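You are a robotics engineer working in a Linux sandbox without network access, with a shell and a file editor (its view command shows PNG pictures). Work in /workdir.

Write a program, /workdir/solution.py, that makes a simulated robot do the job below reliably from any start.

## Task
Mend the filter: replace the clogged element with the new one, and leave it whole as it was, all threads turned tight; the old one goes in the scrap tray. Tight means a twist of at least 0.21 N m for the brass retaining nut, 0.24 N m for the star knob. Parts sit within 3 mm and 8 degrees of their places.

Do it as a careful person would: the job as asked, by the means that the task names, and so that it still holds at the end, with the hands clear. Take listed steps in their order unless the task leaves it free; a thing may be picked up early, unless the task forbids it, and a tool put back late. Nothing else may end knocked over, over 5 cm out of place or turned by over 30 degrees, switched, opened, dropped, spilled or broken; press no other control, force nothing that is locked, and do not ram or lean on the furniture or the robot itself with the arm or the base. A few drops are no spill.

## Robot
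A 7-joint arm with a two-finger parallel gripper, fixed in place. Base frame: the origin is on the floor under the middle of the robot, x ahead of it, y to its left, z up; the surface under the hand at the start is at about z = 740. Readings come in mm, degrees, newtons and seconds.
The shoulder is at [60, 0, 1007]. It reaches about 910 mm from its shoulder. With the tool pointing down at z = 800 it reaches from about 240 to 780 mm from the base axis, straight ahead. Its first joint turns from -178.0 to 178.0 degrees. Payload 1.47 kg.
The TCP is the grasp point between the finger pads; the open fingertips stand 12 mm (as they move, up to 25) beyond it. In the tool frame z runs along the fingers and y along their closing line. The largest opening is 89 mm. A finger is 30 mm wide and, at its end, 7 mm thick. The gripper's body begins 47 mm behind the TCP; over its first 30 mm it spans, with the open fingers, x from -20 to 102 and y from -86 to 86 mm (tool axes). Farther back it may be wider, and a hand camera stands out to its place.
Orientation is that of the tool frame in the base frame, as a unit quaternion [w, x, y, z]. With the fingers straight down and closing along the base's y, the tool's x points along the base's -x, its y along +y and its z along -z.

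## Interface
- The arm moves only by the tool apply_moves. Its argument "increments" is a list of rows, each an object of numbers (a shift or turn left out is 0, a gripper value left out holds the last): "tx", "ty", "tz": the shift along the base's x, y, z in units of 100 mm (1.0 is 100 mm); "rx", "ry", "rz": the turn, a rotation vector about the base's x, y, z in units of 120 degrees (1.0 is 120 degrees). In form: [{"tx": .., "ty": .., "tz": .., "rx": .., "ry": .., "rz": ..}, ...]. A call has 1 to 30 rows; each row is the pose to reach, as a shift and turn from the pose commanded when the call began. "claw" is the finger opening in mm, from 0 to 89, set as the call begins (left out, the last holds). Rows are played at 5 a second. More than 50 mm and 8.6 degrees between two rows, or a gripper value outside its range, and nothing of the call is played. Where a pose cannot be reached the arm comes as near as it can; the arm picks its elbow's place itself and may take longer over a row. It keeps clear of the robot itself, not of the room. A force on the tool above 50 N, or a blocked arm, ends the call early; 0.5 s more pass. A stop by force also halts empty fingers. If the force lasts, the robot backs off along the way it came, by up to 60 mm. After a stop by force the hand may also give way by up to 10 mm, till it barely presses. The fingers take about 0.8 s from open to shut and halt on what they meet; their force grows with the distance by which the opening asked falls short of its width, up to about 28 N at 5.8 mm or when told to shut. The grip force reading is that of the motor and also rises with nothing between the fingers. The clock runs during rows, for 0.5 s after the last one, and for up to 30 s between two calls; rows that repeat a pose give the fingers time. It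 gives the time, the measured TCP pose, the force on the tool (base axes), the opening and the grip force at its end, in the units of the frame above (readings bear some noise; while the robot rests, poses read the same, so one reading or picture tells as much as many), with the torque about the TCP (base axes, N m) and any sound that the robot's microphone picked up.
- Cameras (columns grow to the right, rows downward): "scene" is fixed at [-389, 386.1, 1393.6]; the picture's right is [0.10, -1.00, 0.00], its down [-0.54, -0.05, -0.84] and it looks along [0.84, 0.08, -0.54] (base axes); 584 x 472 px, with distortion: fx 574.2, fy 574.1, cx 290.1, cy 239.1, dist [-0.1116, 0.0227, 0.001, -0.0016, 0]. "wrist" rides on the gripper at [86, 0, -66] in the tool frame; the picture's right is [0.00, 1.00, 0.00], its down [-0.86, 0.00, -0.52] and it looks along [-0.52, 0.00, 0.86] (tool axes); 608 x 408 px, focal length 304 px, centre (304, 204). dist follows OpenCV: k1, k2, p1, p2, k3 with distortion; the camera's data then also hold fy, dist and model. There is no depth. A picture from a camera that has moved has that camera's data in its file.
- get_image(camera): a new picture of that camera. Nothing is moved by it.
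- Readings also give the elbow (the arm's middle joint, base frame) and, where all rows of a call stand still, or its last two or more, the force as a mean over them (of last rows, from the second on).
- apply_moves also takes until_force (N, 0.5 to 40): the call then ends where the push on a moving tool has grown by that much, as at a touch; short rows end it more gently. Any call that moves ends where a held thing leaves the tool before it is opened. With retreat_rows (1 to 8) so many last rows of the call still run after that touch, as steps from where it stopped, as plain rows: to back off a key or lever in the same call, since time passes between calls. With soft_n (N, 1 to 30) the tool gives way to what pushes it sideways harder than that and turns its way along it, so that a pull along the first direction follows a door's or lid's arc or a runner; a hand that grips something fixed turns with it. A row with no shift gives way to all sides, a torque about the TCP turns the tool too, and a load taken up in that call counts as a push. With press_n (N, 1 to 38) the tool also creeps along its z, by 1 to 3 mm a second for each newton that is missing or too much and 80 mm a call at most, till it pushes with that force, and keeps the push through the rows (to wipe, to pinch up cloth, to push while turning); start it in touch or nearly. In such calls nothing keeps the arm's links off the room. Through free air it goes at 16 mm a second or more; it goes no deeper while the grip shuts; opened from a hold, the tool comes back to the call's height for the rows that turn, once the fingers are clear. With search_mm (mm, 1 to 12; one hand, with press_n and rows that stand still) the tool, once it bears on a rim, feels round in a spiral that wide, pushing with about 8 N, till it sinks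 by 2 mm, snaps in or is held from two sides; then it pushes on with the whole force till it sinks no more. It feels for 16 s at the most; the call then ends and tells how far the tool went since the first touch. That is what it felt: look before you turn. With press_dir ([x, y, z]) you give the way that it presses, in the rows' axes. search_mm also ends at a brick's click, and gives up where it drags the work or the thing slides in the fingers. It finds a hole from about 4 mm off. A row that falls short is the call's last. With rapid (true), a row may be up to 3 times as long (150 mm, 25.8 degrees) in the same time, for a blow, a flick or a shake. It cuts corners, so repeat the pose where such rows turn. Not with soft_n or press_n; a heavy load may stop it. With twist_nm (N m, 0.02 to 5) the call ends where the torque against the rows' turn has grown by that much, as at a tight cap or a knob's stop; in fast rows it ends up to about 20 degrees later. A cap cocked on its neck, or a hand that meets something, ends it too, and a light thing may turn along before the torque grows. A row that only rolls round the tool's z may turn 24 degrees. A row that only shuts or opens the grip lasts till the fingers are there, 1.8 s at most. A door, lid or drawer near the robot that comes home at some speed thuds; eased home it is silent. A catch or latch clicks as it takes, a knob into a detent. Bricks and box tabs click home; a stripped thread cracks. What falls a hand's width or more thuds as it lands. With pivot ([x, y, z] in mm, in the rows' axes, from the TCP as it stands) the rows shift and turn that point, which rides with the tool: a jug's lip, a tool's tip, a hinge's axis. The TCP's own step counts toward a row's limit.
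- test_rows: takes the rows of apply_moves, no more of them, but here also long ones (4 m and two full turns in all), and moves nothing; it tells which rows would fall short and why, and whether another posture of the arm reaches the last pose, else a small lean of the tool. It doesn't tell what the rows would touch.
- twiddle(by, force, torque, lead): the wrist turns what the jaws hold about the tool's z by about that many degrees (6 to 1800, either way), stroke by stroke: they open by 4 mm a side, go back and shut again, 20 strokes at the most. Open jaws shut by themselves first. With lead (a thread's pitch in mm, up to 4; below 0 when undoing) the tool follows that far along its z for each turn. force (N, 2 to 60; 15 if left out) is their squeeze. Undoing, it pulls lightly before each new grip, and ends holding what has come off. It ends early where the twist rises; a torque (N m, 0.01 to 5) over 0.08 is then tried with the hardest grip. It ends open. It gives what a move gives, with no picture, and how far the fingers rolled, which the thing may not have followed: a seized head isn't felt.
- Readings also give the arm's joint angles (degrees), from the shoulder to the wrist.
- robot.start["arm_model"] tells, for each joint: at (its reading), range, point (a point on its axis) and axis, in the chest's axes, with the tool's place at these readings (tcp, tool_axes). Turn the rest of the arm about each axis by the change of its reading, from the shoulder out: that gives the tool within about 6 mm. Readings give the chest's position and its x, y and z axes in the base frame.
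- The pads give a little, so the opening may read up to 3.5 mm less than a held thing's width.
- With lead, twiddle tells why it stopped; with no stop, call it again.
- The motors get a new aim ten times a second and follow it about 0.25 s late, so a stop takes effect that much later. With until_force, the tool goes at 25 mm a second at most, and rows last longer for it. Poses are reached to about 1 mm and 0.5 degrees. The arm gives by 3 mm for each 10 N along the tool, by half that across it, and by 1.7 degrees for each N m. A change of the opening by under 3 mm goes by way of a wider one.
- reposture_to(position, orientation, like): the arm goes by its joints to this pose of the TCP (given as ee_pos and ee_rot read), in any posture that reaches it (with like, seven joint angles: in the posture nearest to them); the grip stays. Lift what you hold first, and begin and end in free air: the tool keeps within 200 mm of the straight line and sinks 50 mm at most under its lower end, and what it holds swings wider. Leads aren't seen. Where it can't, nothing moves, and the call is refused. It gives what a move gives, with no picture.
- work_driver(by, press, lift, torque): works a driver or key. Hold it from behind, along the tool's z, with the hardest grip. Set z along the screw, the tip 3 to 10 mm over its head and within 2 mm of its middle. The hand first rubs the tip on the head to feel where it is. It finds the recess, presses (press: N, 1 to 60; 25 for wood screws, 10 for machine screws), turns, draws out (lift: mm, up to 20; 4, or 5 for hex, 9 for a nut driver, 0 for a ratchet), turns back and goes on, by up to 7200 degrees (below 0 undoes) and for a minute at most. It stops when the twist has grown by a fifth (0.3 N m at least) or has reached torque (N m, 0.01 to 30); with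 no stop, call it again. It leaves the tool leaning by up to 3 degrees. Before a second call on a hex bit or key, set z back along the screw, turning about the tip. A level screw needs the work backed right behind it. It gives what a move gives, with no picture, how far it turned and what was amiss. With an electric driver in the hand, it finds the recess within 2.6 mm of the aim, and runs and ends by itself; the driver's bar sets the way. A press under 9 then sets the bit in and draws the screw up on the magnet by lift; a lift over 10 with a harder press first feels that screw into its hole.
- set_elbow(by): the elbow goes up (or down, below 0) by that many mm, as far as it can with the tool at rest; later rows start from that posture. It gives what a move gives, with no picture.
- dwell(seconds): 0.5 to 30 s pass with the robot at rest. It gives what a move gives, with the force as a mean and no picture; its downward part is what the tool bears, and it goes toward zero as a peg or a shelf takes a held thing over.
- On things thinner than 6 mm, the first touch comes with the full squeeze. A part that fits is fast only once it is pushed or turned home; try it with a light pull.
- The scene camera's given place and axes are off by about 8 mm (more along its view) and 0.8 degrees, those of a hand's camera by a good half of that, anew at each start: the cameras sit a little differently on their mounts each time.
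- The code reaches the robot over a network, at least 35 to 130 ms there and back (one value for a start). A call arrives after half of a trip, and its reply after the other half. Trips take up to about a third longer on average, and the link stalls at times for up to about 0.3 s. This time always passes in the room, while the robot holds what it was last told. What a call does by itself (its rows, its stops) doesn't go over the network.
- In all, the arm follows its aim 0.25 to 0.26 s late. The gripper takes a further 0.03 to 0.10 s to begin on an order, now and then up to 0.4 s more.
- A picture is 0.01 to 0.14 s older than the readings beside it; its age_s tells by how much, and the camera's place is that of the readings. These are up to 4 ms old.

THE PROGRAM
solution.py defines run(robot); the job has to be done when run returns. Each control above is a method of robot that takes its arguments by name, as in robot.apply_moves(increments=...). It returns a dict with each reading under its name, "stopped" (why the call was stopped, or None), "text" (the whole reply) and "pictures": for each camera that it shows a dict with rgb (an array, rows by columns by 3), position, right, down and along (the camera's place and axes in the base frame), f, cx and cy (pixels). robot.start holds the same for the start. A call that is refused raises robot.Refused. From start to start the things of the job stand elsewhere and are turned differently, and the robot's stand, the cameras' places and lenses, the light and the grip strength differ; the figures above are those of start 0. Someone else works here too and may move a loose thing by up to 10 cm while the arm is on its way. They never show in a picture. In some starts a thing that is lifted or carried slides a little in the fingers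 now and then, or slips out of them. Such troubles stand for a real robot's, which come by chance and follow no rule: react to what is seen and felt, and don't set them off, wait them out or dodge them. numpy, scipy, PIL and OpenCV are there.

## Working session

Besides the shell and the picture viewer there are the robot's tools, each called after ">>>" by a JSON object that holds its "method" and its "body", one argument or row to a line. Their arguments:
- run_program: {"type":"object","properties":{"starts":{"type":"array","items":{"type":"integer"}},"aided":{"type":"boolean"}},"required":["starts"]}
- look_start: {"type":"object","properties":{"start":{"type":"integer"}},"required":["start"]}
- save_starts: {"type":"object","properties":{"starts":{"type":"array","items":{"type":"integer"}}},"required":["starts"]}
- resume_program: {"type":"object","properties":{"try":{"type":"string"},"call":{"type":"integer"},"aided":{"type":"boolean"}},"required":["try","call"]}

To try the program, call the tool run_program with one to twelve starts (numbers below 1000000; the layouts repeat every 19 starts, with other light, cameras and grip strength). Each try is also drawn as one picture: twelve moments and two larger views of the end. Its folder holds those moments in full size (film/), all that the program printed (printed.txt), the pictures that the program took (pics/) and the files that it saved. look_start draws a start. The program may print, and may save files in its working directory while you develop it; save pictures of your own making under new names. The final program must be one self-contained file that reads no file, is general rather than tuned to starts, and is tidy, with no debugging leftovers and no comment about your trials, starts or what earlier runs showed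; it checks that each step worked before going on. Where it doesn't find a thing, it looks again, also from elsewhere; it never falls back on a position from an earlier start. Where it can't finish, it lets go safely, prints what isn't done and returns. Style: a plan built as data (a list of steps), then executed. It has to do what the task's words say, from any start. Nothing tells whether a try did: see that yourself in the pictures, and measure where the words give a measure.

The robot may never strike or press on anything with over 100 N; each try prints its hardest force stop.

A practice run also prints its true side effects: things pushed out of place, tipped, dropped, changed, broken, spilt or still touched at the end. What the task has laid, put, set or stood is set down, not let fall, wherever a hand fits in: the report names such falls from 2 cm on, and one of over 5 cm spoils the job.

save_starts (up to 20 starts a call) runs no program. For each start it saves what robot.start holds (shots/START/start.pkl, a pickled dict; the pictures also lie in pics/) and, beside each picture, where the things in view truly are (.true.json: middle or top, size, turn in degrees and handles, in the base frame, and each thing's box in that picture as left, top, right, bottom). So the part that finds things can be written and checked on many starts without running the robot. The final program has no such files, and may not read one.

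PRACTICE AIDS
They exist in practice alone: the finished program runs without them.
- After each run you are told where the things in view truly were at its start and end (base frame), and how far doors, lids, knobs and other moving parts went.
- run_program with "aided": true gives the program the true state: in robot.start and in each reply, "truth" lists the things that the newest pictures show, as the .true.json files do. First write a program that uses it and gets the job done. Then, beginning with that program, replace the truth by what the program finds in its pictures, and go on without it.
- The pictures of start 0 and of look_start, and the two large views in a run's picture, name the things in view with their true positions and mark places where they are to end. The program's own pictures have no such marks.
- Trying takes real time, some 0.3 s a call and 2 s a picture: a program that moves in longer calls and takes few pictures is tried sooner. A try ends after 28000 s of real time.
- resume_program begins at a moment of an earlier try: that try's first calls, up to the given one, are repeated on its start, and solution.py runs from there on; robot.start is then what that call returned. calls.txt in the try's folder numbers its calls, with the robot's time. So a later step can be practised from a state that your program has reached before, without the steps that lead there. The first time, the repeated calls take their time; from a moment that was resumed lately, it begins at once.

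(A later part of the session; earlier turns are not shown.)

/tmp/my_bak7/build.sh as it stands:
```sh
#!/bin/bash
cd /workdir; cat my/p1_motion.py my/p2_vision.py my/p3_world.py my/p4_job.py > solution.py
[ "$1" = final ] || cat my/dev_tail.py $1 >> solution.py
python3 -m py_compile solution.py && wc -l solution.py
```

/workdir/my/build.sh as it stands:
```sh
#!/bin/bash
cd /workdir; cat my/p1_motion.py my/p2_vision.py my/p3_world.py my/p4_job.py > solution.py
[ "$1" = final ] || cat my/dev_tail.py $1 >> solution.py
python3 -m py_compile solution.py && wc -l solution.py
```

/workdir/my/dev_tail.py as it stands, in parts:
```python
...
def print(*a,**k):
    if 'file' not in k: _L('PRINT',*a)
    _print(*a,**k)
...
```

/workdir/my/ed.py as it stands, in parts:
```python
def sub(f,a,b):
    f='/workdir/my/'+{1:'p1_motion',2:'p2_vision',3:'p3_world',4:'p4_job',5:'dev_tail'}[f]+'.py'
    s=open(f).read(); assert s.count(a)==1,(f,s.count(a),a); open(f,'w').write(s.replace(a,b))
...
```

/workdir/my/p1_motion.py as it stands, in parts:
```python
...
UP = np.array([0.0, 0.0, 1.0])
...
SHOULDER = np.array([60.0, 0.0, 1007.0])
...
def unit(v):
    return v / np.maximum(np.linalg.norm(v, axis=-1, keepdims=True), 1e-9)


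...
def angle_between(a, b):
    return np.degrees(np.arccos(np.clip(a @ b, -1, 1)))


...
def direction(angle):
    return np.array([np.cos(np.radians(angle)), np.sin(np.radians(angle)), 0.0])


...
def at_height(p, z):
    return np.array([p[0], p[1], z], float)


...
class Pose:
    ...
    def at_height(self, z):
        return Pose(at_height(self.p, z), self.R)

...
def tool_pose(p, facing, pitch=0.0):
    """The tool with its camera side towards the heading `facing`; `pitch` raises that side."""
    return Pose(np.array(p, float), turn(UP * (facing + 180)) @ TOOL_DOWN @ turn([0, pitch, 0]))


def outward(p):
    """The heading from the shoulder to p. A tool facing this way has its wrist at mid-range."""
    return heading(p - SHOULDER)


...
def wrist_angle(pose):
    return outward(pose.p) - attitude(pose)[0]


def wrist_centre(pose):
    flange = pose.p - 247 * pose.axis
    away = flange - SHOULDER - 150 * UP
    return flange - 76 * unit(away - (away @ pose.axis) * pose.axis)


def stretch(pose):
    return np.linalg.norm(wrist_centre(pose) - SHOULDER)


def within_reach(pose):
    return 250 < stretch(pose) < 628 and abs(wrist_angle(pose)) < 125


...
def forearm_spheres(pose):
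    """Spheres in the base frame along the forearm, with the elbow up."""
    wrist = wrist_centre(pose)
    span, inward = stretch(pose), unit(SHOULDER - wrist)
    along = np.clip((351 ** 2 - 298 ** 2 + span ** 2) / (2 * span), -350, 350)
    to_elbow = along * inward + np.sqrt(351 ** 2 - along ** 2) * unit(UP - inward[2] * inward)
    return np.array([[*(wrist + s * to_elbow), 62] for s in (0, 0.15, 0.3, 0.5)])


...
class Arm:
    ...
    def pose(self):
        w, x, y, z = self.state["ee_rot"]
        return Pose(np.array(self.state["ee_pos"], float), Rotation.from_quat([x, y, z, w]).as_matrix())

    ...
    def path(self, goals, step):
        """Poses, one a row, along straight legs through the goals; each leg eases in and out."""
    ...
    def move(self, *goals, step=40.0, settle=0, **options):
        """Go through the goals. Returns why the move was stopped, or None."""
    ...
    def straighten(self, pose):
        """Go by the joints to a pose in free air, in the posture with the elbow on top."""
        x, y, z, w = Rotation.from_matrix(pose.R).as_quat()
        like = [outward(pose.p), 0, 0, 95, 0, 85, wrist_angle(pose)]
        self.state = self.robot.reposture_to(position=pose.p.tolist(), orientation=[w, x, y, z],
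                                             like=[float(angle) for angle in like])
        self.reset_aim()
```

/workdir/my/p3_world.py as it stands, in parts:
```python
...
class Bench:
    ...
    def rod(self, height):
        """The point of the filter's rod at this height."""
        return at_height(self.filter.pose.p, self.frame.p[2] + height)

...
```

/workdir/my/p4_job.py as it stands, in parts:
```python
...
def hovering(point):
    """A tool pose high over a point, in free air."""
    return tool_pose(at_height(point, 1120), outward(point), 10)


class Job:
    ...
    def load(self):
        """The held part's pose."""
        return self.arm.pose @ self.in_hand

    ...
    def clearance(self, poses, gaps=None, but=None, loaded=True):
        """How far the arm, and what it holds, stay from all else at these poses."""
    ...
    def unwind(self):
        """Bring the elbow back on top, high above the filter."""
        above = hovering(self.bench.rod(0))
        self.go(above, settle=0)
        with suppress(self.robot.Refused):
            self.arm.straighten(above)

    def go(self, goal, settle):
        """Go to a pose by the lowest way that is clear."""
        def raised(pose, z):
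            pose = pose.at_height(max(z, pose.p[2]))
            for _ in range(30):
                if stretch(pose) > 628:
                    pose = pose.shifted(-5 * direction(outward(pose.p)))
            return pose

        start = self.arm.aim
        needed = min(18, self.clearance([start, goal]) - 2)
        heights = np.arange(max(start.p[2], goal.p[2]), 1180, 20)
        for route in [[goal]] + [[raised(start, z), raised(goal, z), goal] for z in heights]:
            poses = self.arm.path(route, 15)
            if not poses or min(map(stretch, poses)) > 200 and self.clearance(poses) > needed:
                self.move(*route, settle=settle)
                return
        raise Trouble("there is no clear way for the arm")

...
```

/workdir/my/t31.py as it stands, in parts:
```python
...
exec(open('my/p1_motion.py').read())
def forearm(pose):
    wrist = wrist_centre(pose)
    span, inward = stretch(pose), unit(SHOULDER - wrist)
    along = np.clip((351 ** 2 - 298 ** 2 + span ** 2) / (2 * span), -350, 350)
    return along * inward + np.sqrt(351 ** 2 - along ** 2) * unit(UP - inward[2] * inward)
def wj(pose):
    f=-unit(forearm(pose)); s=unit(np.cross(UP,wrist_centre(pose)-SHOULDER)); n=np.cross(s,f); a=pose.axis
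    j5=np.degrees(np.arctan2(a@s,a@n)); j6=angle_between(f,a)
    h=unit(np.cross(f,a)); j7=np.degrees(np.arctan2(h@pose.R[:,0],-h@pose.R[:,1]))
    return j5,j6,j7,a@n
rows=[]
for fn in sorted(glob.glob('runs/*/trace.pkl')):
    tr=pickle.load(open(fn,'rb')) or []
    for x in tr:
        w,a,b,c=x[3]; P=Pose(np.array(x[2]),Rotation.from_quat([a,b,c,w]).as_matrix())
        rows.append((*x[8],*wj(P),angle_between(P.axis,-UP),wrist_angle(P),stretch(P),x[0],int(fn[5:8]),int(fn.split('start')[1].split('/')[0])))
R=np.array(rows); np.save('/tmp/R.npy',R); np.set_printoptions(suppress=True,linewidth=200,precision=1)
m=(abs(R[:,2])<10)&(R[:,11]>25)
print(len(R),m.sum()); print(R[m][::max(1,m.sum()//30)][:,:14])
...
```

```bash
cd /workdir; python3 - <<'E'
import numpy as np
R=np.load('/tmp/R.npy'); np.set_printoptions(suppress=True,linewidth=200,precision=1)
j5,j6,j7=R[:,7],R[:,8],R[:,9]
room=np.minimum.reduce([110-abs(j5),j6-20,160-abs(j7)])
for lo,hi in ((0,5),(5,12),(12,22),(22,35),(35,47),(47,70)):
    m=(R[:,11]>=lo)&(R[:,11]<hi)
    print(lo,hi,m.sum(),'room pct',np.percentile(room[m],[0,.1,1,10,50]),'n<10',(room[m]<10).sum(),'j6m',np.percentile(j6[m],[0,1,10]),'j5m',np.percentile(abs(j5[m]),[90,99,100]),'j7m',np.percentile(abs(j7[m]),[90,99,100]))
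m=(room<10)&(R[:,11]<35)
print(R[m][::max(1,m.sum()//40)])
print('flipped'); m=(abs(R[:,4])>115)|(R[:,5]<10)
import collections
print(collections.Counter((int(r[15]),int(r[16])) for r in R[m]))
seen=set()
for i in np.where(m)[0]:
    k=(R[i,15],R[i,16])
    if k not in seen: seen.add(k); print(R[i-1]);print(R[i]);print()
E
```

```text
0 5 18842 room pct [-17.2  14.7  26.2  36.   45.1] n<10 11 j6m [38.2 46.8 56.5] j5m [0.3 0.6 6.6] j7m [111.  123.4 177.2]
5 12 421 room pct [15.6 15.6 17.3 34.9 51. ] n<10 0 j6m [35.6 37.3 54.9] j5m [11.  11.6 12.1] j7m [112.7 115.6 116.1]
12 22 918 room pct [-3.8 -3.6  4.5 21.  46.4] n<10 25 j6m [16.2 24.5 41. ] j5m [19.2 21.1 28.7] j7m [114.6 123.1 133.1]
22 35 593 room pct [-13.  -10.9  -2.5  -1.1  53.8] n<10 196 j6m [ 7.  17.5 18.9] j5m [ 52.9  57.4 100.8] j7m [ 87.2 129.2 138.2]
35 47 241 room pct [-70.  -69.9 -69.5   9.9  65.1] n<10 25 j6m [ 1.7  9.  29.9] j5m [ 82.2 179.5 180. ] j7m [137.2 179.4 179.8]
47 70 410 room pct [-70.  -70.  -69.8  -7.5  13.8] n<10 113 j6m [17.2 19.3 25.4] j5m [117.5 179.8 180. ] j7m [155.1 179.8 180. ]
[[  90.7  -30.8  -60.   101.8  -26.4   94.3 -147.5    0.   100.2  171.1    1.     0.  -171.1  497.2    1.4   13.     4. ]
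 [  64.6    3.    12.8  148.5  -64.    14.2   90.4  -45.1   21.4  -77.7    0.3   25.1   31.6  272.5  526.8   14.     2. ]
 [  67.7   -7.9   14.2  154.7  -48.4   16.7   79.2  -38.3   27.4  -72.7    0.4   25.9   33.5  253.   535.5   14.     2. ]
 [  63.5    1.9   14.4  148.9  -61.5   14.8   88.8  -43.5   22.4  -76.8    0.3   25.1   32.3  272.2  545.4   14.     2. ]
 [  66.5   -7.9   15.7  154.6  -45.3   16.9   76.6  -36.1   28.1  -70.6    0.4   25.1   33.6  255.9  553.4   14.     2. ]
 [  62.2    7.1   14.5  146.7  -74.1   14.    99.6  -53.6   18.7  -86.5    0.2   25.2   31.7  272.6  562.2   14.     2. ]
 [  62.     6.7   15.   146.8  -74.1   14.6   99.6  -53.5   19.3  -86.4    0.2   25.5   31.6  272.2  569.4   14.     2. ]
 [  60.4    7.1   16.3  146.8  -74.2   14.3   99.8  -53.2   18.8  -86.3    0.2   25.1   31.8  272.1  579.3   14.     2. ]
 [  60.1    7.2   16.7  146.7  -74.4   14.4   99.9  -53.1   18.9  -86.3    0.2   25.1   31.9  272.2  588.1   14.     2. ]
 [  60.2   -4.3   20.2  153.   -51.7   15.3   81.6  -39.3   25.5  -73.5    0.3   25.1   33.2  259.6  595.9   14.     2. ]
 [  57.8    5.3   19.5  147.5  -69.5   14.6   95.5  -48.9   20.2  -82.     0.2   25.1   32.   272.6  605.2   14.     2. ]
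 [  61.2   -8.3   21.2  154.8  -43.2   16.4   75.2  -36.    28.3  -70.8    0.4   25.1   33.8  256.4  613.    14.     2. ]
 [  55.7    3.1   21.9  148.5  -64.7   14.8   91.1  -45.3   21.5  -78.2    0.3   25.1   31.9  271.5  622.4   14.     2. ]
 [  59.9   -8.9   22.6  155.5  -43.9   15.6   76.3  -37.1   27.5  -72.1    0.4   25.5   34.   252.   630.9   14.     2. ]
 [  54.3    2.4   23.3  148.6  -62.2   14.7   88.3  -43.2   22.   -75.5    0.3   25.    31.3  273.1  639.6   14.     2. ]
 [  58.7   -8.5   23.6  155.   -44.8   16.    76.8  -37.8   27.9  -72.6    0.4   25.7   33.8  254.3  647.8   14.     2. ]
 [  54.5    7.7   22.4  146.3  -74.7   15.2   99.9  -52.4   18.9  -85.6    0.2   25.    31.9  274.1  657.6   14.     2. ]
 [  54.4    7.6   22.4  146.5  -77.4   15.3  102.5  -56.4   18.4  -89.3    0.2   25.8   31.7  270.8  664.8   14.     2. ]
 [  54.2   -4.4   26.2  153.2  -51.1   14.6   80.6  -39.6   25.   -73.2    0.3   25.1   32.6  258.4  675.3   14.     2. ]
 [  52.3    6.1   24.9  147.1  -74.    15.5   99.4  -52.9   19.6  -86.     0.2   25.8   31.9  271.2  685.2   14.     2. ]
 [  56.8   -8.9   25.8  155.2  -41.6   16.1   74.5  -36.2   28.5  -71.3    0.4   25.2   34.1  255.4  693.3   14.     2. ]
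 [  50.5    2.8   27.1  148.5  -63.8   15.    90.1  -44.2   21.8  -76.9    0.3   25.1   31.7  272.7  703.1   14.     2. ]
 [  55.5   -9.2   27.1  155.5  -41.9   15.1   74.6  -36.8   27.6  -71.7    0.4   25.5   33.9  253.2  711.7   14.     2. ]
 [  49.1    2.1   28.7  149.   -62.8   14.9   89.3  -43.8   22.   -76.6    0.3   25.1   31.7  270.7  721.5   14.     2. ]
 [  54.3   -9.3   28.3  155.7  -42.5   15.1   75.2  -37.5   27.6  -72.3    0.4   25.6   33.8  251.6  729.5   14.     2. ]
 [  49.2    7.9   27.2  146.6  -75.8   15.2   99.8  -53.1   18.1  -85.5    0.2   25.    31.2  271.4  739.2   14.     2. ]
 [  49.5    8.    27.4  146.3  -77.5   15.9  102.1  -55.7   18.4  -88.6    0.2   25.7   31.6  271.3  746.6   14.     2. ]
 [  48.6    8.1   28.5  146.5  -75.5   16.1  100.9  -52.8   18.8  -86.6    0.2   24.9   32.4  272.3  755.8   14.     2. ]
 [  48.6    8.    28.7  146.5  -76.4   16.3  101.3  -54.    18.9  -87.3    0.2   25.1   31.9  271.6  764.5   14.     2. ]
 [  49.    -4.9   32.   153.2  -48.1   14.6   78.9  -38.4   25.7  -72.8    0.3   24.9   33.3  260.4  772.    14.     2. ]
 [  46.6    6.4   30.3  147.1  -74.    15.7   98.9  -51.8   19.3  -84.5    0.2   25.6   31.5  270.7  781.3   14.     2. ]
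 [  52.    -9.1   30.6  155.3  -38.5   15.3   71.3  -35.    28.3  -69.5    0.4   24.8   33.6  256.7  789.5   14.     2. ]
 [  44.7    3.5   32.7  148.4  -64.8   15.1   90.7  -43.9   21.4  -76.7    0.3   24.8   31.7  272.3  799.    14.     2. ]
 [  50.1   -9.    32.4  155.3  -41.5   14.6   74.2  -37.5   27.4  -72.1    0.4   25.6   33.6  254.2  806.9   14.     2. ]
 [  43.2    2.1   34.1  149.1  -62.1   14.7   88.1  -42.8   21.9  -75.2    0.3   24.9   31.4  270.8  816.6   14.     2. ]
 [  49.8   -9.6   33.2  155.2  -38.2   15.3   71.2  -36.1   28.5  -70.4    0.4   25.3   33.4  256.8  824.7   14.     2. ]
 [  45.5    7.9    3.5  146.8   27.8   13.4  -53.3   18.3   25.1   46.8    0.4   14.9  -27.7  302.9 1027.9   17.     1. ]
 [  96.5   -1.6  -57.2  154.4   -5.    11.4    3.5    0.3   24.2    0.5    0.4   15.1   -0.1  271.  1695.2   17.     9. ]
 [  69.6  -35.5  -34.4  116.6  -19.2   93.6 -140.9    0.   102.1  161.8    1.     0.  -161.8  442.1    1.5   18.    17. ]
 [ 131.4   15.2  -61.1  129.4   40.    16.4  -29.9    0.6   24.2    0.6    0.4   29.9    0.   379.5 1896.1   19.    13. ]
 [ 112.5  -54.2 -122.6  120.  -104.7   18.    52.   100.5   10.6  116.    -0.    34.9  -16.6  377.6  509.2   19.     5. ]
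 [ -38.8  -13.1   12.3  102.8    2.8   90.   153.2    0.   102.6 -155.8    1.     0.   155.8  498.5    0.8   27.  1024. ]
 [   0.9    8.5    1.7  138.     0.1   11.8   -0.7    0.7   24.6    1.2    0.4   21.7   -0.5  351.   407.2   29.  1011. ]
 [   6.3    7.5    0.   139.2   -6.4   11.7    9.7   -3.9   24.4   -7.9    0.4   21.7    4.1  345.4  413.1   29.  1011. ]
 [  28.     2.2    6.1  147.4    7.3   10.7  -11.     5.    23.4    9.5    0.4   19.8   -4.5  305.4  533.1   29.  1011. ]
 [  36.6  -15.2   25.   155.4   13.    14.4   -4.2   -4.5   26.7   -8.6    0.4   24.6    4.1  264.7  990.3   29.  1013. ]
 [   9.1   23.1   56.2  118.2  140.3  -33.9 -142.9    1.4   26.4    1.9    0.4   19.9   -0.5  302.3  777.7   29.  2004. ]]
flipped
Counter({(29, 2004): 82, (29, 1011): 32, (19, 1): 27, (17, 9): 6, (15, 2): 5, (16, 2): 5, (19, 9): 5, (20, 8): 5, (29, 1008): 4, (16, 7): 1})
[ 22.4  18.6  12.9 107.7  -5.   52.2   3.3   0.1  64.8   0.3   0.9   2.   -0.2 480.2 386.3  15.    2. ]
[ 113.3   52.9  -53.3  102.9  -64.6   -7.7  112.1  -95.9   22.9 -117.    -0.    50.    26.6  469.6  390.2   15.     2. ]

[ 22.7  20.   12.7 105.7  -5.4  54.6   3.6  -0.1  67.1   0.1   0.9   0.2  -0.2 487.5 401.3  16.    2. ]
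[ 115.2   54.4  -55.5  106.4  -51.9  -11.4  100.6  -99.    21.6 -119.2   -0.1   49.7   25.4  465.4  405.    16.     2. ]

[ 63.1  32.3 -10.4  96.9  10.9  71.2   8.6   5.   83.3 -13.2   1.   20.1  17.2 518.8 216.2  16.    7. ]
[ 60.1   9.6  -1.1 148.3  15.   -5.5 -12.2  -1.5   7.   -1.3   0.1  27.5  -0.1 299.6 219.   16.    7. ]

[ 123.4   60.3  -48.3   72.4    6.8   82.2  -62.1  -29.8   98.2   47.     0.9   40.1  -63.3  590.4 1548.1   17.     9. ]
[  60.6   22.4   29.7  143.9   16.   -35.2  -19.6  180.    21.4  179.9   -0.4   49.8    0.1  319.6 1552.5   17.     9. ]

[ 42.6  17.6 -31.1 107.2  10.7  58.2  90.5   0.1  70.1 -98.    0.9   0.1  98.1 481.4 961.   19.    1. ]
[  46.8    7.4  -35.9  146.3  142.6   32.2 -155.3  157.2   29.3  167.7   -0.5   54.9  -16.7  264.3  967.1   19.     1. ]

[ 75.9  35.7   0.3  84.   -0.1  60.3  99.1   0.1  73.  -99.    1.    0.2  99.  559.5 677.5  19.    9. ]
[ 137.2   53.9  -54.2  141.     4.   -44.8   49.3 -157.4   31.2 -167.5   -0.5   59.9   16.2  347.7  682.2   19.     9. ]

[100.5  43.7 -29.8  74.7  21.8  67.2  87.8   0.   77.3 -99.3   1.    0.1  99.3 582.7 421.2  20.    8. ]
[  65.    33.5   17.9  139.     4.8  -46.5  -12.6 -178.7   33.4 -179.5   -0.6   55.2   -1.2  346.2  425.8   20.     8. ]

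[  43.2   10.2    6.9  142.5 -114.9   39.4  148.7 -114.7   37.5 -148.    -0.3   55.    33.5  284.6 1151.5   29.  1008. ]
[  42.5   13.     6.4  140.5 -117.2   39.4  150.1 -117.4   37.2 -149.7   -0.3   54.9   32.7  294.3 1152.9   29.  1008. ]

[  28.     2.2    6.1  147.4    7.3   10.7  -11.     5.    23.4    9.5    0.4   19.8   -4.5  305.4  533.1   29.  1011. ]
[  28.5   11.8    5.9  144.9    6.4    3.6  -10.4    6.6   16.4   10.8    0.3   19.8   -4.2  317.9  535.9   29.  1011. ]

[ 106.3   42.7  -23.4   77.7   -4.    68.1  108.   -19.1   82.2 -113.4    0.9   20.2  102.   577.2  562.6   29.  2004. ]
[  25.2   32.6   52.4  124.7   34.4    8.1  -84.1   64.8   31.4  101.1    0.2   39.9  -39.3  404.   568.1   29.  2004. ]
```

```bash
cd /workdir; cp -r my /tmp/my_bak8 2>/dev/null; cat my/ed.py; python3 - <<'E'
exec(open('my/ed.py').read())
sub(1,'''def within_reach(pose):
    return 250 < stretch(pose) < 628 and abs(wrist_angle(pose)) < 125
''','''def forearm(pose):
    """From the wrist to the elbow, with the elbow up."""
    span, inward = stretch(pose), unit(SHOULDER - wrist_centre(pose))
    along = np.clip((351 ** 2 - 298 ** 2 + span ** 2) / (2 * span), -350, 350)
    return along * inward + np.sqrt(351 ** 2 - along ** 2) * unit(UP - inward[2] * inward)


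def wrist_room(pose):
    """How far the wrist's joints stay from their ends, and from where the wrist would flip over."""
    ahead = -unit(forearm(pose))
    hinge = unit(np.cross(ahead, pose.axis))
    roll = angle_between(hinge, direction(outward(wrist_centre(pose)) + 90))
    return min(110 - roll, angle_between(ahead, pose.axis) - 14, 160 - angle_between(hinge, -pose.R[:, 1]))


def within_reach(pose):
    return 250 < stretch(pose) < 628 and abs(wrist_angle(pose)) < 125 and wrist_room(pose) > 8
''')
sub(1,'''    """Spheres in the base frame along the forearm, with the elbow up."""
    wrist = wrist_centre(pose)
    span, inward = stretch(pose), unit(SHOULDER - wrist)
    along = np.clip((351 ** 2 - 298 ** 2 + span ** 2) / (2 * span), -350, 350)
    to_elbow = along * inward + np.sqrt(351 ** 2 - along ** 2) * unit(UP - inward[2] * inward)
    return np.array([[*(wrist + s * to_elbow), 62] for s in (0, 0.15, 0.3, 0.5)])
''','''    """Spheres in the base frame along the forearm."""
    return np.insert(wrist_centre(pose) + np.outer((0, 0.15, 0.3, 0.5), forearm(pose)), 3, 62, axis=1)
''')
sub(4,'''        """Bring the elbow back on top, high above the filter."""
        above = hovering(self.bench.rod(0))
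        self.go(above, settle=0)
        with suppress(self.robot.Refused):
            self.arm.straighten(above)
''','''        """Bring the elbow back on top and the wrist to mid-range, high above the filter."""
        above = hovering(self.bench.rod(0))
        try:
            self.go(above, settle=0)
        except OutOfReach:
            self.arm.move(self.arm.aim.at_height(above.p[2]))
        if self.arm.pose.p[2] > above.p[2] - 100:
            with suppress(self.robot.Refused):
                self.arm.straighten(above)
''')
sub(4,'''        """Go to a pose by the lowest way that is clear."""
''','''        """Go to a pose by the lowest way that is clear and that the wrist can follow."""
''')
sub(4,'''        needed = min(18, self.clearance([start, goal]) - 2)
        heights = np.arange(max(start.p[2], goal.p[2]), 1180, 20)
        for route in [[goal]] + [[raised(start, z), raised(goal, z), goal] for z in heights]:
            poses = self.arm.path(route, 15)
            if not poses or min(map(stretch, poses)) > 200 and self.clearance(poses) > needed:
                self.move(*route, settle=settle)
                return
''','''        needed, room = min(18, self.clearance([start, goal]) - 2), min(0, wrist_room(start) - 5, wrist_room(goal) - 5)
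        heights = np.arange(max(start.p[2], goal.p[2]), 1180, 20)
        routes = [[goal]] + [[raised(start, z), raised(goal, z), goal] for z in heights]
        for least, route in product((room, -np.inf), routes):
            poses = self.arm.path(route, 15)
            if not poses or (min(map(stretch, poses)) > 200 and min(map(wrist_room, poses)) > least
                             and self.clearance(poses) > needed):
                self.move(*route, settle=settle)
                return
''')
E
my/build.sh my/x_drop2.py; cat > my/t32.py <<'E'
import numpy as np,time
exec(open('my/p1_motion.py').read())
np.set_printoptions(suppress=True,linewidth=200,precision=0)
for r in (350,420,500,580,660):
    print('r',r)
    for pitch in (-45,-30,0,20,30,45,60):
        s=''
        for aside in range(0,181,15):
            P=tool_pose(np.array([60+r,0,786.]),aside,pitch)
            old=250<stretch(P)<628 and abs(wrist_angle(P))<125
            s+='#' if within_reach(P) else 'x' if old else '.'
        print('  ',pitch,s)
t=time.time()
for i in range(1000): wrist_room(P)
print(time.time()-t)
E
python3 my/t32.py
```

```text
def sub(f,a,b):
    f='/workdir/my/'+{1:'p1_motion',2:'p2_vision',3:'p3_world',4:'p4_job',5:'dev_tail'}[f]+'.py'
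    s=open(f).read(); assert s.count(a)==1,(f,s.count(a),a); open(f,'w').write(s.replace(a,b))
def between(f,a,b,new):
    f='/workdir/my/'+{1:'p1_motion',2:'p2_vision',3:'p3_world',4:'p4_job',5:'dev_tail'}[f]+'.py'
    s=open(f).read(); assert s.count(a)==1,(f,s.count(a),a); i=s.index(a); k=s.index(b,i+1) if b else len(s); open(f,'w').write(s[:i]+new+s[k:])
1776 solution.py
r 350
   -45 ########.....
   -30 ########.....
   0 #########....
   20 .....####....
   30 .....####....
   45 .....###x....
   60 ....xxxxx....
r 420
   -45 #########....
   -30 #########....
   0 #########....
   20 xxx######....
   30 ..x######....
   45 ...######....
   60 ...x#####....
r 500
   -45 #########....
   -30 #########....
   0 #########....
   20 xx#######....
   30 xxx######....
   45 xxx######....
   60 xxx######....
r 580
   -45 ....#####....
   -30 ..#######....
   0 #########....
   20 #########....
   30 xx#######....
   45 xxx######....
   60 xxx#####.....
r 660
   -45 ......###....
   -30 ......###....
   0 #########....
   20 ########.....
   30 xx#####......
   45 xx#####......
   60 xxx####......
0.24489164352416992
```

>>> {"method": "run_program", "body": {
  "starts": [2004,1011,1008,1013,2002,2005,2007,2010],
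  "aided": true
}}

```text
start 2004: the program ran to its end; ended at 1387 s after 743 calls; force stops 0; side effects: none; picture: runs/030_start2004/film.png
truly, at the start (base frame, mm): element middle [253.0, 735.0, 786.0], turned -61.0 degrees; filter cover middle [276.0, 488.0, 835.0], turned -45.0 degrees; star knob middle [276.0, 488.0, 891.0], turned -45.0 degrees; scrap tray top [481.0, 417.0, 762.0], turned -45.0 degrees; scrap tray middle [481.0, 417.0, 773.0], turned -45.0 degrees
truly, at the end (base frame, mm): element middle [298.0, 617.0, 786.0], turned -66.0 degrees; filter cover middle [402.0, 545.0, 803.0], turned -43.0 degrees; brass retaining nut middle [348.0, 383.0, 766.0], turned -139.0 degrees; star knob middle [182.0, 608.0, 769.0], turned 151.0 degrees; clogged element middle [481.0, 417.0, 790.0], turned -135.0 degrees; scrap tray top [481.0, 417.0, 762.0], turned -45.0 degrees; filter head middle [276.0, 488.0, 829.0], turned -45.0 degrees; scrap tray middle [481.0, 417.0, 773.0], turned -45.0 degrees; filter kit board middle [290.0, 502.0, 749.0], turned -45.0 degrees; filter leaflet middle [608.0, 704.0, 873.0], turned -43.0 degrees
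stress nut: the retaining nut slipped out of the fingers
stress knob: the star knob slipped out of the fingers
stress nut: the retaining nut slipped out of the fingers
stress new: the new element slipped out of the fingers
stress nut: the retaining nut slipped out of the fingers
stress knob: the star knob slipped out of the fingers
stress cover: the cover slipped out of the fingers
stress nut: the retaining nut slipped out of the fingers
[('nut', True, 85), ('knob', True, 91), ('nut', True, 191), ('new', True, 126), ('nut', True, 86), ('knob', True, 136), ('cover', True, 194), ('nut', True, 85)]

start 1011: the program ran to its end; ended at 1331 s after 742 calls; force stops 0; side effects: none; picture: runs/030_start1011/film.png
truly, at the start (base frame, mm): element middle [537.0, 148.0, 786.0], turned -90.0 degrees; filter cover middle [440.0, 100.0, 835.0], turned -90.0 degrees; star knob middle [440.0, 100.0, 891.0], turned -90.0 degrees; scrap tray top [535.0, -95.0, 762.0], turned -90.0 degrees; knurled collet nut middle [540.0, 480.0, 752.0], turned 90.0 degrees; filter head middle [440.0, 100.0, 829.0], turned -90.0 degrees; white banded end mill middle [559.0, 549.0, 781.0], turned -90.0 degrees; knurled collet nut middle [606.0, 480.0, 752.0], turned 90.0 degrees; filter kit board middle [460.0, 100.0, 749.0], turned -90.0 degrees; yellow banded spot drill middle [607.0, 549.0, 781.0], turned -90.0 degrees
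truly, at the end (base frame, mm): element middle [571.0, 151.0, 786.0], turned -87.0 degrees; filter cover middle [547.0, 326.0, 803.0], turned -147.0 degrees; brass retaining nut middle [549.0, 50.0, 766.0], turned -175.0 degrees; star knob middle [460.0, 224.0, 769.0], turned 56.0 degrees; clogged element middle [536.0, -96.0, 790.0], turned 168.0 degrees; scrap tray top [535.0, -95.0, 762.0], turned -90.0 degrees; filter head middle [440.0, 100.0, 829.0], turned -90.0 degrees; filter kit board middle [460.0, 100.0, 749.0], turned -90.0 degrees; scrap tray middle [535.0, -95.0, 773.0], turned -90.0 degrees; filter leaflet middle [771.0, 209.0, 873.0], turned -81.0 degrees
stress nut: the retaining nut slipped out of the fingers
stress knob: the star knob slipped out of the fingers
stress nut: the retaining nut slipped out of the fingers
stress new: the new element slipped out of the fingers
stress nut: the retaining nut slipped out of the fingers
stress knob: the star knob slipped out of the fingers
stress cover: the cover slipped out of the fingers
stress nut: the retaining nut slipped out of the fingers
stress nut: the arm falls short of its goal
[('nut', True, 83), ('knob', True, 180), ('nut', True, 87), ('new', True, 81), ('nut', True, 188), ('knob', True, 89), ('cover', True, 84), ('nut', True, 160)]

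start 1008: the program ran to its end; ended at 1738 s after 967 calls; force stops 1, the hardest at 50 N; side effects: none; picture: runs/030_start1008/film.png
truly, at the start (base frame, mm): element middle [502.0, 439.0, 786.0], turned 24.0 degrees; filter cover middle [440.0, 200.0, 835.0], turned -90.0 degrees; star knob middle [440.0, 200.0, 891.0], turned -90.0 degrees; scrap tray top [535.0, 5.0, 762.0], turned -90.0 degrees; scrap tray middle [535.0, 5.0, 773.0], turned -90.0 degrees; filter head middle [440.0, 200.0, 829.0], turned -90.0 degrees
truly, at the end (base frame, mm): element middle [460.0, 426.0, 786.0], turned 47.0 degrees; filter cover middle [570.0, 151.0, 803.0], turned 172.0 degrees; brass retaining nut middle [461.0, 326.0, 766.0], turned 142.0 degrees; star knob middle [569.0, 300.0, 769.0], turned 102.0 degrees; clogged element middle [535.0, -2.0, 790.0], turned -179.0 degrees; filter head middle [440.0, 200.0, 829.0], turned -90.0 degrees; filter kit board middle [460.0, 200.0, 749.0], turned -90.0 degrees; knurled collet nut middle [540.0, 580.0, 752.0], turned 90.0 degrees; knurled collet nut middle [606.0, 580.0, 752.0], turned 90.0 degrees; knurled collet nut middle [672.0, 580.0, 752.0], turned 90.0 degrees; scrap tray middle [533.0, -12.0, 773.0], turned -90.0 degrees; knurled collet nut middle [738.0, 580.0, 752.0], turned 90.0 degrees; filter leaflet middle [814.0, 125.0, 873.0], turned -100.0 degrees; green banded chamfer mill middle [703.0, 649.0, 781.0], turned -90.0 degrees; knurled collet nut middle [804.0, 580.0, 752.0], turned 90.0 degrees
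lift the cover off: the cover slipped out of the fingers
stress nut: the retaining nut slipped out of the fingers
stress nut: the retaining nut slipped out of the fingers
stress knob: the star knob slipped out of the fingers
stress nut: the retaining nut slipped out of the fingers
stress new: the new element slipped out of the fingers
stress nut: the retaining nut slipped out of the fingers
stress nut: the retaining nut slipped out of the fingers
stress knob: the star knob slipped out of the fingers
stress cover: the cover slipped out of the fingers
stress cover: the cover slipped out of the fingers
stress cover: the cover slipped out of the fingers
stress nut: the retaining nut slipped out of the fingers
[('nut', True, 203), ('knob', True, 136), ('nut', True, 156), ('new', True, 126), ('nut', True, 264), ('knob', True, 136), ('cover', True, 222), ('nut', True, 79)]

start 1013: the program ran to its end; ended at 1513 s after 836 calls; force stops 0; side effects: none; picture: runs/030_start1013/film.png
truly, at the start (base frame, mm): element middle [279.0, 569.0, 786.0], turned -94.0 degrees; filter cover middle [240.0, 453.0, 835.0], turned -45.0 degrees; star knob middle [240.0, 453.0, 891.0], turned -45.0 degrees; scrap tray top [445.0, 382.0, 762.0], turned -45.0 degrees; scrap tray middle [445.0, 382.0, 773.0], turned -45.0 degrees; filter head middle [240.0, 453.0, 829.0], turned -45.0 degrees; filter kit board middle [255.0, 467.0, 749.0], turned -45.0 degrees
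truly, at the end (base frame, mm): element middle [210.0, 631.0, 786.0], turned 137.0 degrees; filter cover middle [370.0, 476.0, 803.0], turned -92.0 degrees; brass retaining nut middle [360.0, 410.0, 774.0], turned 57.0 degrees; star knob middle [147.0, 573.0, 769.0], turned 81.0 degrees; clogged element middle [447.0, 383.0, 790.0], turned -136.0 degrees; scrap tray top [446.0, 383.0, 762.0], turned -46.0 degrees; scrap tray middle [446.0, 383.0, 773.0], turned -46.0 degrees; filter head middle [240.0, 452.0, 829.0], turned -45.0 degrees; filter kit board middle [254.0, 467.0, 749.0], turned -45.0 degrees; filter leaflet middle [474.0, 716.0, 873.0], turned -26.0 degrees
stress nut: the retaining nut slipped out of the fingers
stress knob: the star knob slipped out of the fingers
stress knob: the fingers do not get round the star knob
stress nut: the retaining nut slipped out of the fingers
stress new: the new element slipped out of the fingers
stress nut: the retaining nut slipped out of the fingers
stress knob: the star knob slipped out of the fingers
stress cover: the cover slipped out of the fingers
stress nut: the retaining nut slipped out of the fingers
stress nut: the retaining nut lies where the hand cannot get at it
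stress nut: the retaining nut lies where the hand cannot get at it
stress nut: the retaining nut lies where the hand cannot get at it
stress nut: the retaining nut lies where the hand cannot get at it
[('nut', True, 81), ('knob', True, 283), ('nut', True, 170), ('new', True, 168), ('nut', True, 78), ('knob', True, 181), ('cover', True, 96), ('nut', False, 76)]

start 2002: the program ran to its end; ended at 1798 s after 992 calls; force stops 0; side effects: none; picture: runs/030_start2002/film.png
truly, at the start (base frame, mm): element middle [245.0, 780.0, 786.0], turned -178.0 degrees; filter cover middle [276.0, 559.0, 835.0], turned -45.0 degrees; star knob middle [276.0, 559.0, 891.0], turned -45.0 degrees; scrap tray top [481.0, 488.0, 762.0], turned -45.0 degrees; filter head middle [276.0, 559.0, 829.0], turned -45.0 degrees; filter kit board middle [290.0, 573.0, 749.0], turned -45.0 degrees
truly, at the end (base frame, mm): element middle [388.0, 599.0, 786.0], turned 166.0 degrees; filter cover middle [166.0, 696.0, 803.0], turned -99.0 degrees; brass retaining nut middle [300.0, 406.0, 766.0], turned -166.0 degrees; star knob middle [380.0, 450.0, 769.0], turned -140.0 degrees; clogged element middle [482.0, 489.0, 790.0], turned -132.0 degrees; scrap tray top [483.0, 490.0, 762.0], turned -46.0 degrees; filter head middle [276.0, 559.0, 829.0], turned -45.0 degrees; filter kit board middle [290.0, 573.0, 749.0], turned -45.0 degrees; scrap tray middle [483.0, 490.0, 773.0], turned -46.0 degrees; filter leaflet middle [517.0, 805.0, 873.0], turned -42.0 degrees
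stress nut: the retaining nut slipped out of the fingers
stress knob: the star knob slipped out of the fingers
stress nut: the retaining nut slipped out of the fingers
stress new: the new element slipped out of the fingers
stress nut: the retaining nut slipped out of the fingers
stress knob: the star knob slipped out of the fingers
stress cover: the cover slipped out of the fingers
stress nut: the retaining nut slipped out of the fingers
[('nut', True, 81), ('knob', True, 86), ('nut', True, 260), ('new', True, 121), ('nut', True, 229), ('knob', True, 420), ('cover', True, 81), ('nut', True, 163)]

start 2005: the program ran to its end; ended at 971 s after 517 calls; force stops 0; side effects: none; picture: runs/030_start2005/film.png
truly, at the start (base frame, mm): element middle [217.0, 804.0, 759.0], turned 131.0 degrees; filter cover middle [170.0, 523.0, 835.0], turned -45.0 degrees; star knob middle [170.0, 523.0, 891.0], turned -45.0 degrees; scrap tray top [375.0, 453.0, 762.0], turned -45.0 degrees; filter head middle [170.0, 523.0, 829.0], turned -45.0 degrees; filter kit board middle [184.0, 537.0, 749.0], turned -45.0 degrees
truly, at the end (base frame, mm): element middle [217.0, 804.0, 759.0], turned 131.0 degrees; filter cover middle [77.0, 643.0, 803.0], turned -93.0 degrees; brass retaining nut middle [224.0, 460.0, 774.0], turned 10.0 degrees; star knob middle [298.0, 548.0, 769.0], turned -150.0 degrees; clogged element middle [375.0, 452.0, 790.0], turned -125.0 degrees; scrap tray top [375.0, 453.0, 762.0], turned -45.0 degrees; scrap tray middle [375.0, 453.0, 773.0], turned -45.0 degrees; filter head middle [170.0, 523.0, 829.0], turned -45.0 degrees; filter kit board middle [184.0, 537.0, 749.0], turned -45.0 degrees
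stress nut: the retaining nut slipped out of the fingers
stress knob: the star knob slipped out of the fingers
stress nut: the retaining nut slipped out of the fingers
stress nut: the retaining nut lies where the hand cannot get at it
stress nut: the retaining nut lies where the hand cannot get at it
stress nut: the retaining nut lies where the hand cannot get at it
stress nut: the retaining nut lies where the hand cannot get at it
[('nut', True, 222), ('knob', True, 243), ('nut', False, 131)]

start 2007: the program ran to its end; ended at 1717 s after 915 calls; force stops 0; side effects: none; picture: runs/030_start2007/film.png
truly, at the start (base frame, mm): element middle [484.0, 251.0, 786.0], turned -141.0 degrees; filter cover middle [440.0, 50.0, 835.0], turned -90.0 degrees; star knob middle [440.0, 50.0, 891.0], turned -90.0 degrees; scrap tray top [535.0, -145.0, 762.0], turned -90.0 degrees; filter head middle [440.0, 50.0, 829.0], turned -90.0 degrees; filter kit board middle [460.0, 50.0, 749.0], turned -90.0 degrees
truly, at the end (base frame, mm): element middle [460.0, 278.0, 786.0], turned -132.0 degrees; filter cover middle [548.0, 151.0, 803.0], turned 140.0 degrees; brass retaining nut middle [570.0, 275.0, 766.0], turned -106.0 degrees; star knob middle [570.0, 0.0, 769.0], turned -108.0 degrees; clogged element middle [535.0, -146.0, 790.0], turned 169.0 degrees; scrap tray top [535.0, -145.0, 762.0], turned -90.0 degrees; knurled collet nut middle [540.0, 430.0, 752.0], turned 90.0 degrees; knurled collet nut middle [606.0, 430.0, 752.0], turned 90.0 degrees; knurled collet nut middle [672.0, 430.0, 752.0], turned 90.0 degrees; white banded end mill middle [559.0, 499.0, 781.0], turned -90.0 degrees; knurled collet nut middle [738.0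, 430.0, 752.0], turned 90.0 degrees; filter kit board middle [460.0, 50.0, 749.0], turned -90.0 degrees; filter head middle [440.0, 50.0, 829.0], turned -90.0 degrees; yellow collet middle [559.0, 551.0, 760.0], turned -90.0 degrees; blue collet middle [607.0, 551.0, 760.0], turned -90.0 degrees; blue banded twist drill middle [751.0, 499.0, 781.0], turned -90.0 degrees
lift the cover off: the cover slipped out of the fingers
stress nut: the retaining nut slipped out of the fingers
stress knob: the star knob slipped out of the fingers
stress nut: the retaining nut slipped out of the fingers
stress new: the new element slipped out of the fingers
stress nut: the retaining nut slipped out of the fingers
stress knob: the star knob slipped out of the fingers
stress cover: the cover slipped out of the fingers
stress nut: the retaining nut slipped out of the fingers
stress nut: the retaining nut slipped out of the fingers
[('nut', True, 84), ('knob', True, 91), ('nut', True, 177), ('new', True, 88), ('nut', True, 235), ('knob', True, 245), ('cover', True, 90), ('nut', True, 283)]

start 2010: the program ran to its end; ended at 1175 s after 625 calls; force stops 0; side effects: none; picture: runs/030_start2010/film.png
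truly, at the start (base frame, mm): element middle [490.0, 386.0, 786.0], turned 99.0 degrees; filter cover middle [440.0, 250.0, 835.0], turned -90.0 degrees; star knob middle [440.0, 250.0, 891.0], turned -90.0 degrees; scrap tray top [535.0, 55.0, 762.0], turned -90.0 degrees; filter head middle [440.0, 250.0, 829.0], turned -90.0 degrees
truly, at the end (base frame, mm): element middle [460.0, 401.0, 786.0], turned 93.0 degrees; filter cover middle [549.0, 301.0, 803.0], turned -148.0 degrees; brass retaining nut middle [549.0, 175.0, 766.0], turned -126.0 degrees; star knob middle [464.0, 132.0, 775.0], turned -25.0 degrees; clogged element middle [535.0, 55.0, 790.0], turned -173.0 degrees; scrap tray top [535.0, 55.0, 762.0], turned -90.0 degrees; scrap tray middle [535.0, 55.0, 773.0], turned -90.0 degrees; filter head middle [440.0, 250.0, 829.0], turned -90.0 degrees; filter kit board middle [460.0, 250.0, 749.0], turned -90.0 degrees; filter leaflet middle [819.0, 155.0, 873.0], turned -109.0 degrees
stress nut: the retaining nut slipped out of the fingers
stress knob: the star knob slipped out of the fingers
stress nut: the retaining nut slipped out of the fingers
stress new: the new element slipped out of the fingers
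stress nut: the retaining nut slipped out of the fingers
stress knob: the star knob slipped out of the fingers
stress knob: the star knob lies where the hand cannot get at it
stress knob: the star knob lies where the hand cannot get at it
stress knob: the star knob lies where the hand cannot get at it
stress knob: the star knob lies where the hand cannot get at it
[('nut', True, 87), ('knob', True, 186), ('nut', True, 254), ('new', True, 83), ('nut', True, 84), ('knob', False, 86)]
```

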